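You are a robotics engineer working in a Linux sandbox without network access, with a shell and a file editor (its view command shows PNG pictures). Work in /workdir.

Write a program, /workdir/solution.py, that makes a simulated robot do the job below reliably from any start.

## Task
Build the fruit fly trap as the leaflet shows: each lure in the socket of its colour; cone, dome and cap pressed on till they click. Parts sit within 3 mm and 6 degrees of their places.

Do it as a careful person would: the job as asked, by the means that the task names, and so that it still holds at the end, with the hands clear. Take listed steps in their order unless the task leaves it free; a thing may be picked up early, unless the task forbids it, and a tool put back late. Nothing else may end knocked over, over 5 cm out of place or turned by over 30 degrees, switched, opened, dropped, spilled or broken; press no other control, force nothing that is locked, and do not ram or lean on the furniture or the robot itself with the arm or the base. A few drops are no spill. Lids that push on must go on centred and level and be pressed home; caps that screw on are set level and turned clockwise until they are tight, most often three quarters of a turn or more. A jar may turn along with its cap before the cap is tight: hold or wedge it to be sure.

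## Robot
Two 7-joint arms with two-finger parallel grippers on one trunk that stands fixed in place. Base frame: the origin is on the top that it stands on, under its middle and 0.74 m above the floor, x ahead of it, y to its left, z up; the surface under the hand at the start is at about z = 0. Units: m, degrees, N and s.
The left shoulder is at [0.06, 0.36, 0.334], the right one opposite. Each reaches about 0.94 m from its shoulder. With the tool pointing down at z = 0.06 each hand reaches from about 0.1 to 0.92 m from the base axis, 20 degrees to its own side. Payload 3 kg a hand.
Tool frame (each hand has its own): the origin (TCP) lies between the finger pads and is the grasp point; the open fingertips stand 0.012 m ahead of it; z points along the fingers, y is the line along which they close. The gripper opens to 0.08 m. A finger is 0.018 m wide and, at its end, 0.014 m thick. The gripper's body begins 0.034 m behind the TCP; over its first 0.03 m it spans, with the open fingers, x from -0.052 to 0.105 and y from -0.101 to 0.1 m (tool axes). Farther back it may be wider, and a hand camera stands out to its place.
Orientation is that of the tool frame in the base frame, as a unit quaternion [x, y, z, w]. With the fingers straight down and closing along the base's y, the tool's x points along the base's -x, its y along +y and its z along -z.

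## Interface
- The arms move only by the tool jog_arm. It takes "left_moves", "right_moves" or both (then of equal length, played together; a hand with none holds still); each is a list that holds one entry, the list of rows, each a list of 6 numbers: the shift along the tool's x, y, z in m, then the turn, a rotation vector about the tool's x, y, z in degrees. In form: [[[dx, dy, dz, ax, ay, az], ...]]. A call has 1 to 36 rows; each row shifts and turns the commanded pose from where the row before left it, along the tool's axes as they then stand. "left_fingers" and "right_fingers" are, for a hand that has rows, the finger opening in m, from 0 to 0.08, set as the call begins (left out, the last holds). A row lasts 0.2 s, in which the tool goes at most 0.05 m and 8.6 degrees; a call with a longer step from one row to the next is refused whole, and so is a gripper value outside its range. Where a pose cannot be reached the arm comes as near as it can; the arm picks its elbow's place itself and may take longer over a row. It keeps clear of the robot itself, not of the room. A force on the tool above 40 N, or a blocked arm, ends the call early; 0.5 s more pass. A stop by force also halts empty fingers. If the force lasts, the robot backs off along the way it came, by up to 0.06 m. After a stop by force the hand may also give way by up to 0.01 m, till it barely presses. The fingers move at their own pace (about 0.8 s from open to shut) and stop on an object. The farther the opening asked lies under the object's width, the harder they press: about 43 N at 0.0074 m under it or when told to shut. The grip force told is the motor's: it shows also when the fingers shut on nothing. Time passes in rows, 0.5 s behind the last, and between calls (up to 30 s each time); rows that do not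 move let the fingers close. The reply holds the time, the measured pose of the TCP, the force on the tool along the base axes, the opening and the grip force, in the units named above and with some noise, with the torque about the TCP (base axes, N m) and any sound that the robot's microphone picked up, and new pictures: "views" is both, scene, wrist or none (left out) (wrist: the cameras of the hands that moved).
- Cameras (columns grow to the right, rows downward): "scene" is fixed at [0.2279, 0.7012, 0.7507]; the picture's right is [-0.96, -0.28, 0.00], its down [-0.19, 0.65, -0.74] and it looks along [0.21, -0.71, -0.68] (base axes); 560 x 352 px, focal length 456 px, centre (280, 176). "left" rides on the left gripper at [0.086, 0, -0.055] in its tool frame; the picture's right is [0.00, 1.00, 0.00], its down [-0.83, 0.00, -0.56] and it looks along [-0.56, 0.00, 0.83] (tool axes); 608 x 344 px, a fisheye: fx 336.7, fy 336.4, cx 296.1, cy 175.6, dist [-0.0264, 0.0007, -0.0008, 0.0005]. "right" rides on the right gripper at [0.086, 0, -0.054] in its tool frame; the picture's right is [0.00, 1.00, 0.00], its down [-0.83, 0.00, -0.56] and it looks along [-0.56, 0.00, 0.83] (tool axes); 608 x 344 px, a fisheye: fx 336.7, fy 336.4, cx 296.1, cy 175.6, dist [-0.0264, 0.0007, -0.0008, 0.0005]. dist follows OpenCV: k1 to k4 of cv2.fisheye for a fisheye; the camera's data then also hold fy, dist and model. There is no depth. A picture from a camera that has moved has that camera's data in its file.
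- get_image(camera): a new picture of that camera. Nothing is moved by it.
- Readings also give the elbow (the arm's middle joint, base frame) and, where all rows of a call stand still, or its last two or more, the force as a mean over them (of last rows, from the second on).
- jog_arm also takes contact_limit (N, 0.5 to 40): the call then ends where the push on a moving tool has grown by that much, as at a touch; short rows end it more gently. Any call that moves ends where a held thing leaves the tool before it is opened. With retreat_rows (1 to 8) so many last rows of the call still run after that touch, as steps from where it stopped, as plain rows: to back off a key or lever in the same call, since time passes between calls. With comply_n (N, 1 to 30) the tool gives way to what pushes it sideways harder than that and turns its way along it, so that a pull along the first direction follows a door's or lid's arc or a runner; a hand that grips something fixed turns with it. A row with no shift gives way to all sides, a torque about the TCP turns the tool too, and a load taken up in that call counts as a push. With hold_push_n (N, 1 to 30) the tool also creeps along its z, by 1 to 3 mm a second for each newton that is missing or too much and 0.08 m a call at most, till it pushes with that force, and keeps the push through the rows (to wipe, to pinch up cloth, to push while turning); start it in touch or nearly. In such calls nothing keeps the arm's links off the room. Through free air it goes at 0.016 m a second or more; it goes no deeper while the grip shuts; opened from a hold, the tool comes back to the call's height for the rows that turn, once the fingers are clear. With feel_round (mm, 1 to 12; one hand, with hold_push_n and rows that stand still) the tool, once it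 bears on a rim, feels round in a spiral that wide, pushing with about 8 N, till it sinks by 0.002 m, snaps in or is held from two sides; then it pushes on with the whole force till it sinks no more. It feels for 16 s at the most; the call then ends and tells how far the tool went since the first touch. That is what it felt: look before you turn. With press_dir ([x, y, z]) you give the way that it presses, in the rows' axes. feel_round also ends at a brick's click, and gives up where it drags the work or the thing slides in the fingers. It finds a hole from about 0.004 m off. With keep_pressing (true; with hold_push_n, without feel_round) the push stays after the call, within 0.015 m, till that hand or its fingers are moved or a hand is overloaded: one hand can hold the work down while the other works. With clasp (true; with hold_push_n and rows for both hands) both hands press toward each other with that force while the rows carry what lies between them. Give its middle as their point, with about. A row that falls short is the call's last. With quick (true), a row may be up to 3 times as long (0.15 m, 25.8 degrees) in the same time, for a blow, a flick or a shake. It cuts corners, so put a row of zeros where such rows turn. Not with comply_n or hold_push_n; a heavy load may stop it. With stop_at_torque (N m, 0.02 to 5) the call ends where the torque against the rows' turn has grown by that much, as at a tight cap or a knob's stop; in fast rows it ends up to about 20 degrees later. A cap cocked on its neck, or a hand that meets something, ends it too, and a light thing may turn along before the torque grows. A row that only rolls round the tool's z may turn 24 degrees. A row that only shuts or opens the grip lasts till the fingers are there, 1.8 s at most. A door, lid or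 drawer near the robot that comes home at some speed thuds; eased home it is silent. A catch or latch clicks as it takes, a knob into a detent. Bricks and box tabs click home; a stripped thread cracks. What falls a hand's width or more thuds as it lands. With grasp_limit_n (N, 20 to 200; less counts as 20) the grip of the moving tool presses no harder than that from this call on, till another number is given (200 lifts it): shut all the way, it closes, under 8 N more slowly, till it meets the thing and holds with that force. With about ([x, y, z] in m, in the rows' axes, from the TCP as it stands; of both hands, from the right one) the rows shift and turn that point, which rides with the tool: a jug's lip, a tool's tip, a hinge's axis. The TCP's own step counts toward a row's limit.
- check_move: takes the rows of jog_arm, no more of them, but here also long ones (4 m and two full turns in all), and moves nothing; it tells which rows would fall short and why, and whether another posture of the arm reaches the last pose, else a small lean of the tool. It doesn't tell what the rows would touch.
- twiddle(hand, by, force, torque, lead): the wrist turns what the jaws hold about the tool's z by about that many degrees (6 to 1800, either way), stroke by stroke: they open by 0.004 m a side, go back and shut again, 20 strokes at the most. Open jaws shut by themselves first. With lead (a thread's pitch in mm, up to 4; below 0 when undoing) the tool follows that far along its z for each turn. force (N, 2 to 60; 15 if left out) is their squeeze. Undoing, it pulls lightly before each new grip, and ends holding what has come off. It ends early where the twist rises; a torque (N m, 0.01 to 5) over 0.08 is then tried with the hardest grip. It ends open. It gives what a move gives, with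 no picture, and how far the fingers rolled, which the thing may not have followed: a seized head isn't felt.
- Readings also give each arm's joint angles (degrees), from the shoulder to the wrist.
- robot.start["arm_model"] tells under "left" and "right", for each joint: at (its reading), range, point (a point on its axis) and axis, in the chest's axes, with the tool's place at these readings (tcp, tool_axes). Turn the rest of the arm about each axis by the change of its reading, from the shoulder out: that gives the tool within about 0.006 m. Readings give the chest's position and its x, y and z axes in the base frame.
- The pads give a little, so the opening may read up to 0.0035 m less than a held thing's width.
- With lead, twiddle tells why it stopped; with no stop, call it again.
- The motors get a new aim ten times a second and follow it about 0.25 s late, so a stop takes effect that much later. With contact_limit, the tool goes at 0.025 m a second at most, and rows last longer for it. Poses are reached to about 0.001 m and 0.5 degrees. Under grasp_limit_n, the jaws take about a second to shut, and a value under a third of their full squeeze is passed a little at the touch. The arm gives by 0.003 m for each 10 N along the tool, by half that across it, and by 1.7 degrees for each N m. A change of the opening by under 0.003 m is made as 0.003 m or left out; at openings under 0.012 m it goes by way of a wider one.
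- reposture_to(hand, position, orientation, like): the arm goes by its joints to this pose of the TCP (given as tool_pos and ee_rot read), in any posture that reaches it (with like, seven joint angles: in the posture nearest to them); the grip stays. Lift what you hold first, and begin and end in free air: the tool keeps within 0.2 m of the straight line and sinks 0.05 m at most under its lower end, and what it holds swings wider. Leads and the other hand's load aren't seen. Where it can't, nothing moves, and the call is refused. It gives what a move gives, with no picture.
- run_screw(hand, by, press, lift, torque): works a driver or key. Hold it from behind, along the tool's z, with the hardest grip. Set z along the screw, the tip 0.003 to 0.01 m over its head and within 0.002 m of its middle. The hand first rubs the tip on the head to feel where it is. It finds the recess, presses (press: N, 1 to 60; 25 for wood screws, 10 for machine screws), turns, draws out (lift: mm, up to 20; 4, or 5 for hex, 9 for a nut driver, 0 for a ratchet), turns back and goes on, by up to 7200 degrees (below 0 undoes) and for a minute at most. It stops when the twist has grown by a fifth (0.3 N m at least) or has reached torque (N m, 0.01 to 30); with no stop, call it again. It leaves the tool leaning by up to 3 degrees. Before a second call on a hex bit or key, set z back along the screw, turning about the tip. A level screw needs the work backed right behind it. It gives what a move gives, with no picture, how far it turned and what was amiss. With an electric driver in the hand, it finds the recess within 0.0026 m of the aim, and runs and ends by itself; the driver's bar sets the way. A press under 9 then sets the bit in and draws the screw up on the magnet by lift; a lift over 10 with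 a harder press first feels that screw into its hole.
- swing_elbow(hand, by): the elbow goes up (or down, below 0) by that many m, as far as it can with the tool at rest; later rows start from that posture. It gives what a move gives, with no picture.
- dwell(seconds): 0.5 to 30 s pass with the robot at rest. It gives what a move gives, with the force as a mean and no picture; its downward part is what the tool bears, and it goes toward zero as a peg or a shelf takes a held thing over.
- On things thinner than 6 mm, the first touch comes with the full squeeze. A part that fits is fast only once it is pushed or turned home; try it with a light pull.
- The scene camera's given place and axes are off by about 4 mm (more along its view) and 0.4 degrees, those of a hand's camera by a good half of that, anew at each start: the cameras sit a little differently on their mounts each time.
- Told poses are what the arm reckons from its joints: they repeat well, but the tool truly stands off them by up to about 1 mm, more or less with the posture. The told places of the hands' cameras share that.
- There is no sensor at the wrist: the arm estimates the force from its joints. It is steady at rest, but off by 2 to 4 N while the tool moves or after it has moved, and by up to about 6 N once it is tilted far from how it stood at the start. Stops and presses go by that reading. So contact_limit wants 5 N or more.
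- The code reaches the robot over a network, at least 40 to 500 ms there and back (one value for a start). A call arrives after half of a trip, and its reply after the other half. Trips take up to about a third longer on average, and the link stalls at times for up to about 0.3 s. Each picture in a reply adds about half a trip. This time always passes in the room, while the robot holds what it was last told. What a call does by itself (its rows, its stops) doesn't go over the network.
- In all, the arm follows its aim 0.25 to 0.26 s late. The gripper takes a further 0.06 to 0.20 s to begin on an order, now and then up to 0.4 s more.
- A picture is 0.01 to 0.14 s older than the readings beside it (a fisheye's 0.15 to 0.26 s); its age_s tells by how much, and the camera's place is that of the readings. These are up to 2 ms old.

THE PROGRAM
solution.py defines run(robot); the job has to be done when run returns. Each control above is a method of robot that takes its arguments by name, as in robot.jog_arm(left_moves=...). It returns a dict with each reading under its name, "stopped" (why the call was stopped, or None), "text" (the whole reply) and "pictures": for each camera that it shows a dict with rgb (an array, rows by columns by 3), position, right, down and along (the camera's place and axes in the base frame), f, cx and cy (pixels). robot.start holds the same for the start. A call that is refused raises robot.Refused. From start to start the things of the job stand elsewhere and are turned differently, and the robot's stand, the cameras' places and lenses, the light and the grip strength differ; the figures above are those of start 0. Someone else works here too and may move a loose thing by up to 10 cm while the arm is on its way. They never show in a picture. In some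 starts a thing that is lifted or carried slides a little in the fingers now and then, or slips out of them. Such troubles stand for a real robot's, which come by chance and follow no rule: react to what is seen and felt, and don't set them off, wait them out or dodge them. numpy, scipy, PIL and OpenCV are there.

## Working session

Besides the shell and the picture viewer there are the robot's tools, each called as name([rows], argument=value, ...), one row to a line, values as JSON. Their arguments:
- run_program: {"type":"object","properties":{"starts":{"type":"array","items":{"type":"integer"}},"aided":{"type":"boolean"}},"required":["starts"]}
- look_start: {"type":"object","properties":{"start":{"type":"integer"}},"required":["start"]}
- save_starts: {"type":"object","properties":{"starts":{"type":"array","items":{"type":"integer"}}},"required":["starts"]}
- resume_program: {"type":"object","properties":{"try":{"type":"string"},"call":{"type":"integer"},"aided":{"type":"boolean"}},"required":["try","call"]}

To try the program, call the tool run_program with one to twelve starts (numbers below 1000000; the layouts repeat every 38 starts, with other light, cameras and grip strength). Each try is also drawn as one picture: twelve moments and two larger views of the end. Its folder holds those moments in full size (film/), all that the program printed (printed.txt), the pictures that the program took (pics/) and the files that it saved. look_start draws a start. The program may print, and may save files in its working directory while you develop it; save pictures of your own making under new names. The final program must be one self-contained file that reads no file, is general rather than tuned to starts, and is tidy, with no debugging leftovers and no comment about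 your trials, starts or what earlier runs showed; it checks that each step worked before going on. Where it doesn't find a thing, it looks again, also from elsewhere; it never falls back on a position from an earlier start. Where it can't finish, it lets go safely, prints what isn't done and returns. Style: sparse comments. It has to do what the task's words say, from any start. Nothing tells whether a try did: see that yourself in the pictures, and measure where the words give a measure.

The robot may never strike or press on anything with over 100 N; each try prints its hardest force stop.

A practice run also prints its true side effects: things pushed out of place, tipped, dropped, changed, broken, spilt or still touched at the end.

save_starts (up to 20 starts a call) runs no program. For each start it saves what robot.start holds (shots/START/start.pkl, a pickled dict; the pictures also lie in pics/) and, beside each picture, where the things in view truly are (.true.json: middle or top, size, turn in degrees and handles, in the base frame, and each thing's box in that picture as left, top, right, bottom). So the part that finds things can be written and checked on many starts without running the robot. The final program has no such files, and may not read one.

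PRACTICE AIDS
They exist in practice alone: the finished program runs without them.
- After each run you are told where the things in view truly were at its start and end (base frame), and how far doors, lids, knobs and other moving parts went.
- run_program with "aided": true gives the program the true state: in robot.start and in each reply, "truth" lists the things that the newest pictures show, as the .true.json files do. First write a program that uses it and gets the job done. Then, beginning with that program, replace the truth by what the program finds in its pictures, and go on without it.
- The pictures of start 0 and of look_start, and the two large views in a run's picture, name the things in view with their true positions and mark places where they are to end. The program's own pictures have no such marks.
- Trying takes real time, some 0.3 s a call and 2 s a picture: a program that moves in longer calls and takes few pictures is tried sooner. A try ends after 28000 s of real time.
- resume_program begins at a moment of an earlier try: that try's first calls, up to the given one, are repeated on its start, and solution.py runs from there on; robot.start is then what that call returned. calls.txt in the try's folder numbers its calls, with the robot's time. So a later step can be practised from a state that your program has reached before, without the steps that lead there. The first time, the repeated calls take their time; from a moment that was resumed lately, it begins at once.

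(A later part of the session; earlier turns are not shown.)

```bash
cd /workdir; ls runs/004_start0 runs/004_start0/pics; cat runs/004_start0/calls.txt | cut -c1-200 | head -20; grep -E "^(left|right) \[|out of reach" runs/004_start0/printed.txt; head -c 3000 runs/004_start0/printed.txt
```

```text
runs/004_start0:
calls.txt
film
film.png
pics
printed.txt
solution.py

runs/004_start0/pics:
000_left.json
000_left.png
000_right.json
000_right.png
000_scene.json
000_scene.png
005_left.json
005_left.png
007_left.json
007_left.png
010_left.json
010_left.png
012_left.json
012_left.png
015_left.json
015_left.png
020_left.json
020_left.png
022_left.json
022_left.png
028_left.json
028_left.png
030_left.json
030_left.png
035_left.json
035_left.png
038_left.json
038_left.png
043_left.json
043_left.png
045_left.json
045_left.png
052_right.json
052_right.png
054_right.json
054_right.png
059_right.json
059_right.png
062_right.json
062_right.png
067_right.json
067_right.png
069_right.json
069_right.png
074_right.json
074_right.png
077_right.json
077_right.png
1 2.4 s jog_arm
2 4.6 s jog_arm
3 7.2 s jog_arm
4 7.7 s get_image
5 10.2 s jog_arm
6 10.8 s get_image
7 13.0 s jog_arm
8 13.4 s get_image
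9 16.6 s jog_arm
10 17.1 s get_image
11 19.2 s jog_arm
12 19.7 s get_image
13 22.6 s jog_arm
14 24.8 s jog_arm
15 26.6 s jog_arm
16 27.0 s get_image
17 29.6 s jog_arm
18 30.0 s get_image
19 32.2 s jog_arm
20 34.3 s jog_arm
left [0.481 0.142 0.305] time: 7.2
left [0.627 0.252 0.278] time: 10.2
left [0.567 0.252 0.178] time: 13.0
left [0.627 0.042 0.278] time: 16.6
left [0.567 0.042 0.178] time: 19.2
left [0.229 0.109 0.135] time: 26.6
left [0.296 0.109 0.091] time: 29.6
left [0.424 0.074 0.126] time: 36.1
left [0.491 0.074 0.082] time: 39.0
left [0.364 0.163 0.143] time: 45.0
left [0.431 0.163 0.099] time: 48.1
left [0.108 0.248 0.143] time: 54.5
left hand out of reach, approached as far as the arm can: row 1 (row 1: joint 2, 4 at its end (1 is at the shoulder); short by 0.039 m and 0.0 degrees)
left [0.175 0.248 0.099] time: 57.2
left hand out of reach, approached as far as the arm can: row 5 (row 5: the arm would meet the robot's body; short by 0.008 m and 2.0 degrees)
right [ 0.222 -0.1    0.19 ] time: 64.9
right [ 0.306 -0.1    0.161] time: 68.0
right [ 0.386 -0.105  0.164] time: 74.5
right [ 0.47  -0.105  0.135] time: 77.5
right [ 0.249 -0.267  0.166] time: 84.4
right hand out of reach, approached as far as the arm can: row 2 (row 2: joint 2, 4 at its end (1 is at the shoulder); short by 0.027 m and 0.0 degrees)
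right [ 0.333 -0.267  0.137] time: 86.1
right hand out of reach, approached as far as the arm can: row 1 (row 1: the arm would meet the robot's body; short by 0.015 m and 5.0 degrees)
right [ 0.13  -0.271  0.163] time: 90.2
right hand out of reach, approached as far as the arm can: row 1 (row 1: joint 4 at its end (1 is at the shoulder); short by 0.04 m and 0.0 degrees)
right [ 0.214 -0.271  0.134] time: 93.3
[{'name': 'trap bowl', 'centre': [0.255, 0.109, 0.024], 'size': [0.136, 0.136, 0.048], 'yaw': 33.0, 'tilt': 0, 'foot_top_z': [0.0, 0.048]}, {'name': 'red lure', 'centre': [0.134, 0.248, 0.032], 'size': [0.017, 0.017, 0.064], 'yaw': -21.0, 'tilt': 0, 'foot_top_z': [0.0, 0.064]}, {'name': 'white lure', 'centre': [0.39, 0.163, 0.032], 'size': [0.017, 0.017, 0.064], 'yaw': 127.0, 'tilt': 0, 'foot_top_z': [0.0, 0.064]}, {'name': 'blue lure', 'centre': [0.46, 0.259, 0.032], 'size': [0.017, 0.017, 0.064], 'yaw': -71.0, 'tilt': 0, 'foot_top_z': [0.0, 0.064]}, {'name': 'green wick cage', 'centre': [0.173, -0.271, 0.027], 'size': [0.038, 0.038, 0.054], 'yaw': -40.0, 'tilt': 0, 'foot_top_z': [0.0, 0.054]}, {'name': 'pink wick', 'centre': [0.292, -0.267, 0.03], 'size': [0.02, 0.02, 0.06], 'yaw': -176.0, 'tilt': 0, 'foot_top_z': [0.0, 0.06]}, {'name': 'black entry cone', 'centre': [0.45, 0.074, 0.015], 'size': [0.038, 0.038, 0.03], 'yaw': 170.0, 'tilt': 0, 'foot_top_z': [0.0, 0.03]}, {'name': 'clear dome', 'centre': [0.265, -0.1, 0.054], 'size': [0.134, 0.134, 0.108], 'yaw': -121.0, 'tilt': 0, 'foot_top_z': [0.0, 0.108]}, {'name': 'green hanger cap', 'centre': [0.429, -0.105, 0.028], 'size': [0.049, 0.049, 0.057], 'yaw': -72.0, 'tilt': 0, 'foot_top_z': [0.0, 0.057]}, {'name': 'leaflet', 'centre': [0.659, 0.142, 0.133], 'size': [0.42, 0.193, 0.265], 'yaw': -94.0, 'tilt': 0, 'foot_top_z':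 [0.0, 0.265]}]
left [0.481 0.142 0.305] time: 7.2
left_tool_pos: [0.4809, 0.1416, 0.3053]
left_ee_rot: [0.002, 0.985, -0.002, 0.172]
left_ft_force: [0.2, -0.8, -0.4]
left_mean force: [0.58, -1.39, -0.11]
left_ft_torque: [0.0, 0.06, 0.01]
left_grip_width: 0.0801
left_finger_force: 0.0
left_joint angles: [5.0, -19.6, 24.3, 148.1, -2.5, 32.4, 31.0]
left_elbow: [0.0219, 0.3289, 0.6569]
right_tool_pos: [0.4, -0.4004, 0.3496]
right_ee_rot: [0.0, 1.0, 0.0, 0.0]
right_ft_force: [2.4, 0.7, -0.5]
right_mean force: [2.25, 0.73, -0.43]
right_ft_torque: [0.03, 0.32, -0.03]
right_grip_width: 0.0801
right_finger_force: 0.1
right_joint angles: [1.0, -38.6, -7.0, 151.6, -4.7, 66.8, -2.6]
right_elbow: [-0.073, -0.3722, 0.6319]
left joints allow a turn about the tool's z of: [260.0, -130.0]
chest position: [0.0, 0.0, 0.3341]
chest axes: [[1.0, -0.0001, 0.0], [0.0001, 1.0, 0.0], [0.0, 0.0, 1.0]]
taken
dict_keys(['stopped', 'text', 'taken', 'truth', 'pictures'])
left [0.627 0.252 0.278] time: 10.2
left_tool_pos: [0.6263, 0.2526, 0.2782]
left_ee_rot: [-0.001, 0.985, -0.001, 0.173]
left_ft_force: [0.6, -1.8, 0.3]
left_mean force: [1.5, -1.63, 0.26]
left_ft_torque: [0.14, 0.04, 0.02]
left_grip_width: 0.0801
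left_finger_force: 0.1
left_joint angles: [-4.4, 1.2, 15.3, 132.2, -8.6, 27.2, 18.0]
left_elbow: [0.1477, 0.3449, 0.6479]
right_tool_pos: [0.4002, -0.4003, 0.3496]
right_ee_rot: [0.0, 1.0, 0.0, 0.0]
right_ft_force: [2.4, 0.7, -0.6]
right_mean force: [2.35, 0.76, -0.48]
right_ft_torque: [0.04, 0.3, -0.03]
right_grip_width: 0.0801
right_finger_force: 0.1
right_joint angles: [1.0, -38.6, -7.0, 151.6,
```

View /workdir/runs/004_start0/film.png

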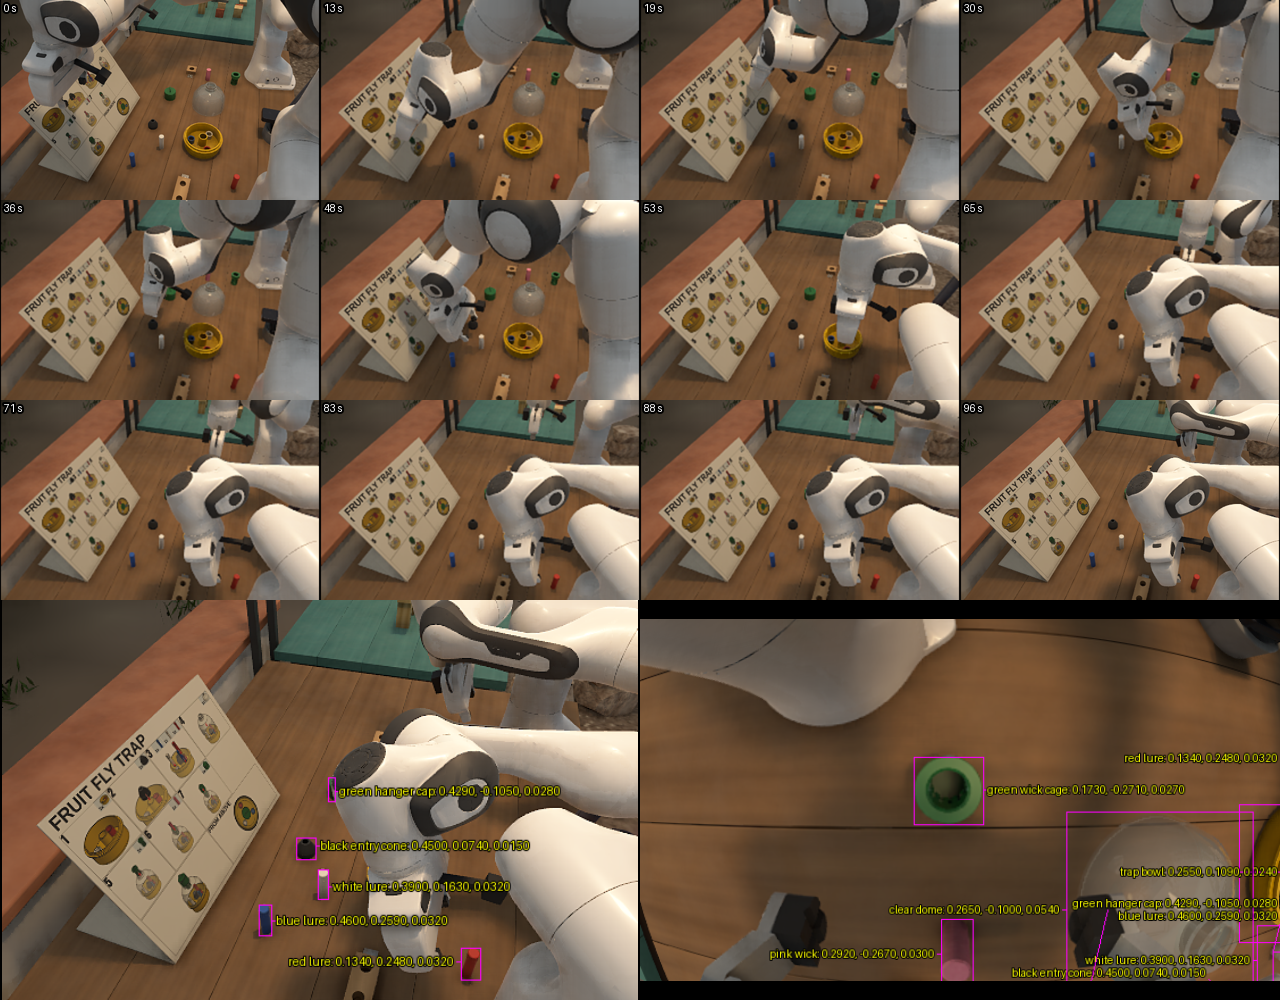

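```bash
cd /workdir; cat > dev/mont.py <<'E'
import sys,cv2,numpy as np
out=sys.argv[1]; cols=int(sys.argv[2]); sc=float(sys.argv[3]); flip=int(sys.argv[4]); fs=sys.argv[5:]
ims=[]
for f in fs:
    im=cv2.imread(f)
    if flip: im=im[::-1,::-1]
    im=cv2.resize(im,(int(608*sc),int(344*sc)),interpolation=cv2.INTER_CUBIC)
    cv2.putText(im,'/'.join(f.split('/')[-3::2])[:-4],(3,12),0,0.4,(0,255,255),1); ims.append(im)
while len(ims)%cols: ims.append(ims[0]*0)
cv2.imwrite(out,np.vstack([np.hstack(ims[i:i+cols]) for i in range(0,len(ims),cols)]))
E
P=runs/004_start0/pics; python3 dev/mont.py pics/a.png 1 2.4 1 $P/005_left.png; python3 dev/mont.py pics/b.png 2 1.6 1 $P/007_left.png $P/012_left.png $P/010_left.png $P/015_left.png
```

```text
(no output)
```

View /workdir/pics/a.png

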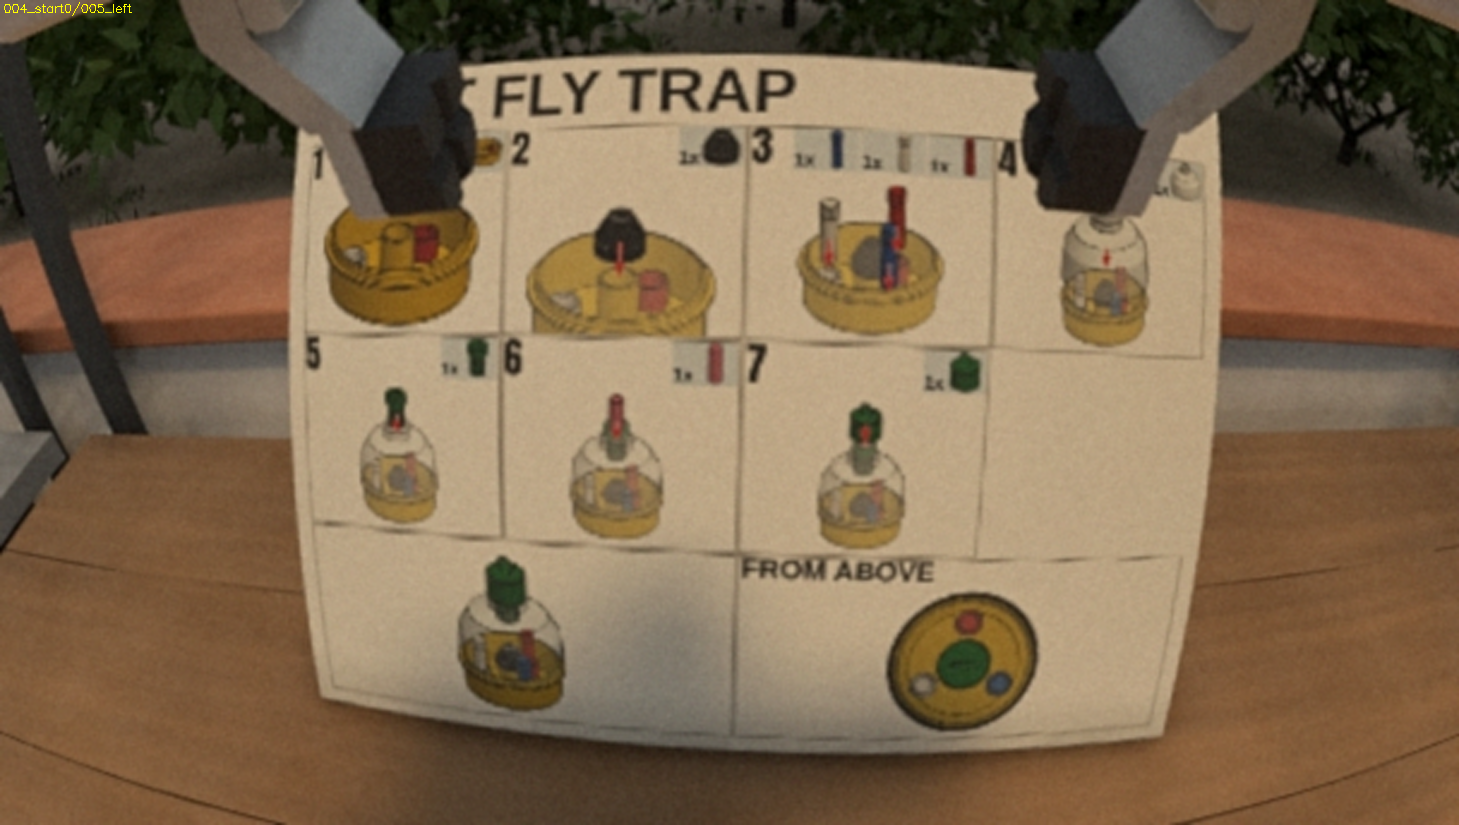

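View /workdir/pics/b.png

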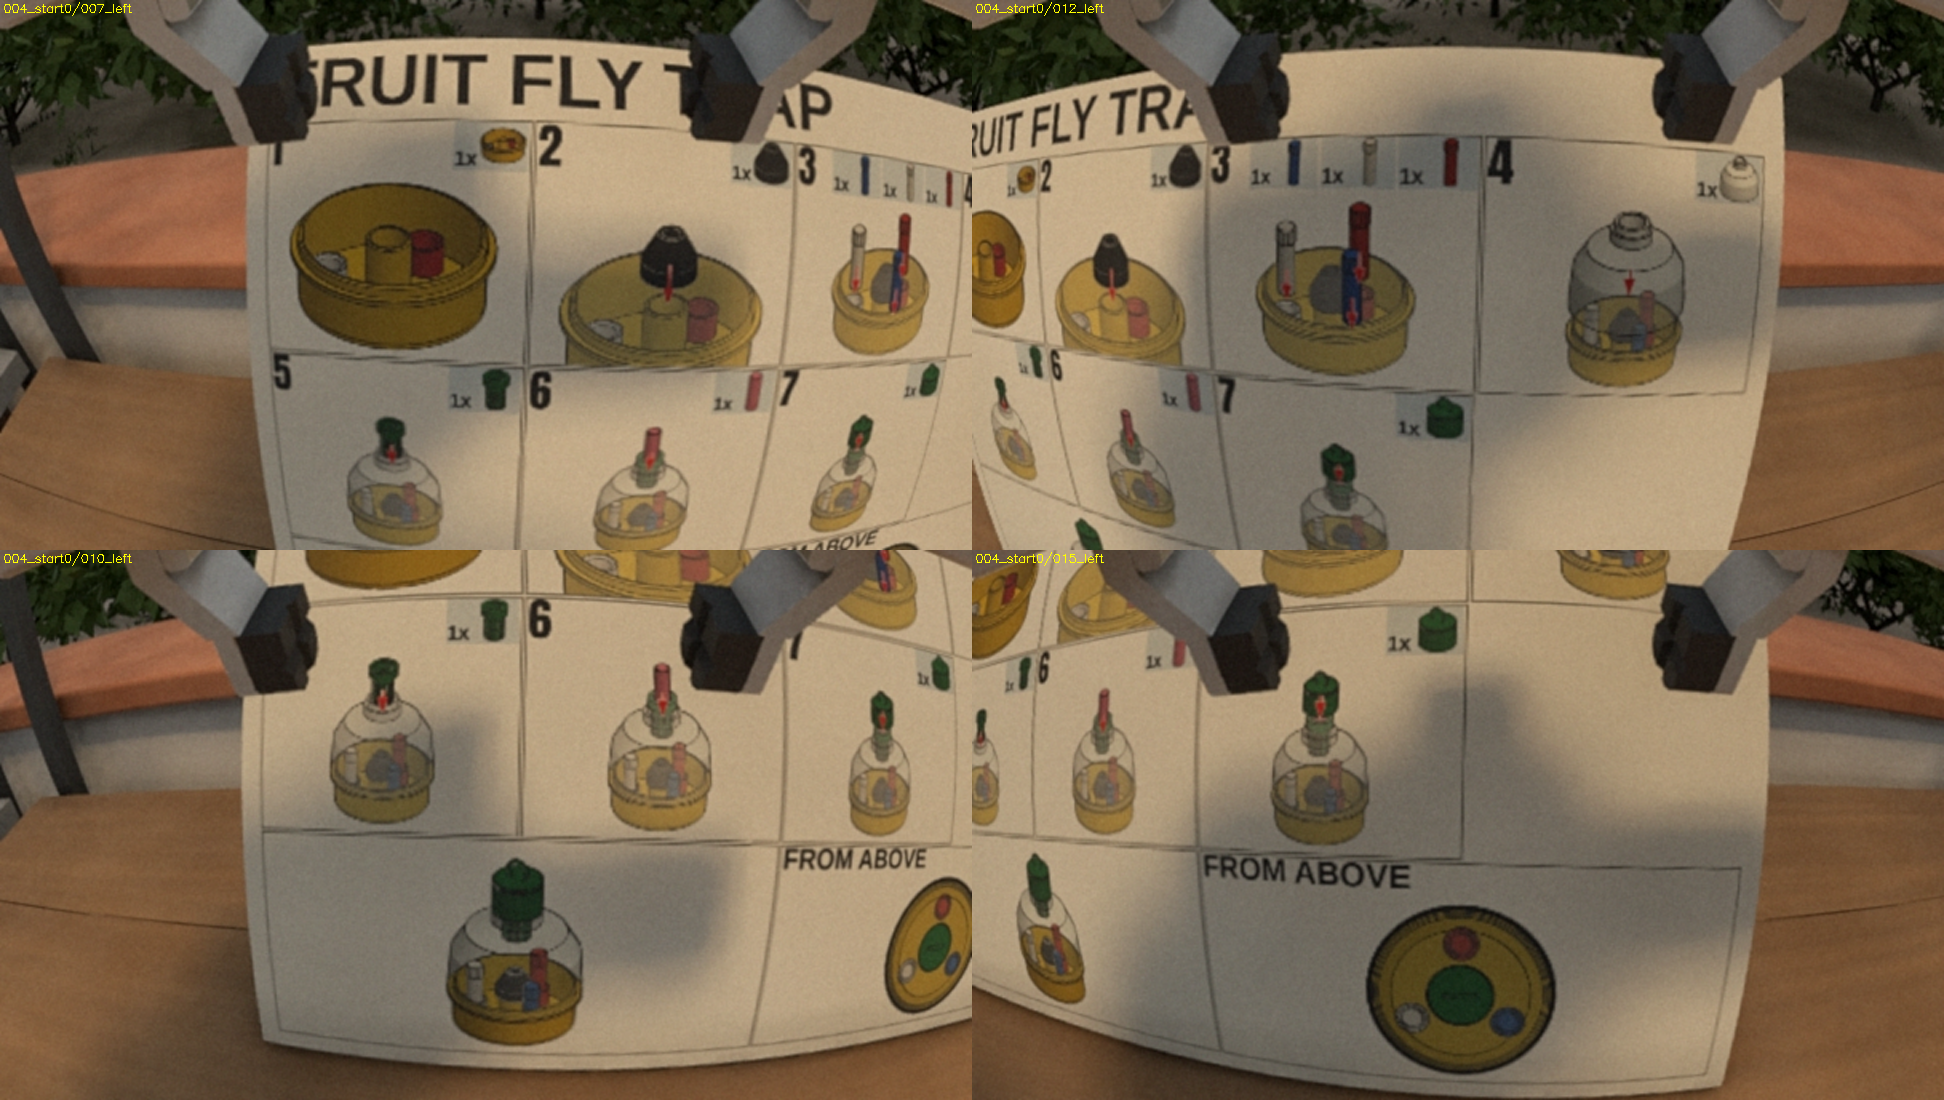

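```bash
cd /workdir; P=runs/004_start0/pics; python3 dev/mont.py pics/a.png 2 1.6 1 $P/020_left.png $P/022_left.png $P/028_left.png $P/030_left.png $P/035_left.png $P/038_left.png;  python3 dev/mont.py pics/b.png 2 1.6 1 $P/052_right.png $P/054_right.png $P/059_right.png $P/062_right.png $P/067_right.png $P/069_right.png
```

```text
(no output)
```

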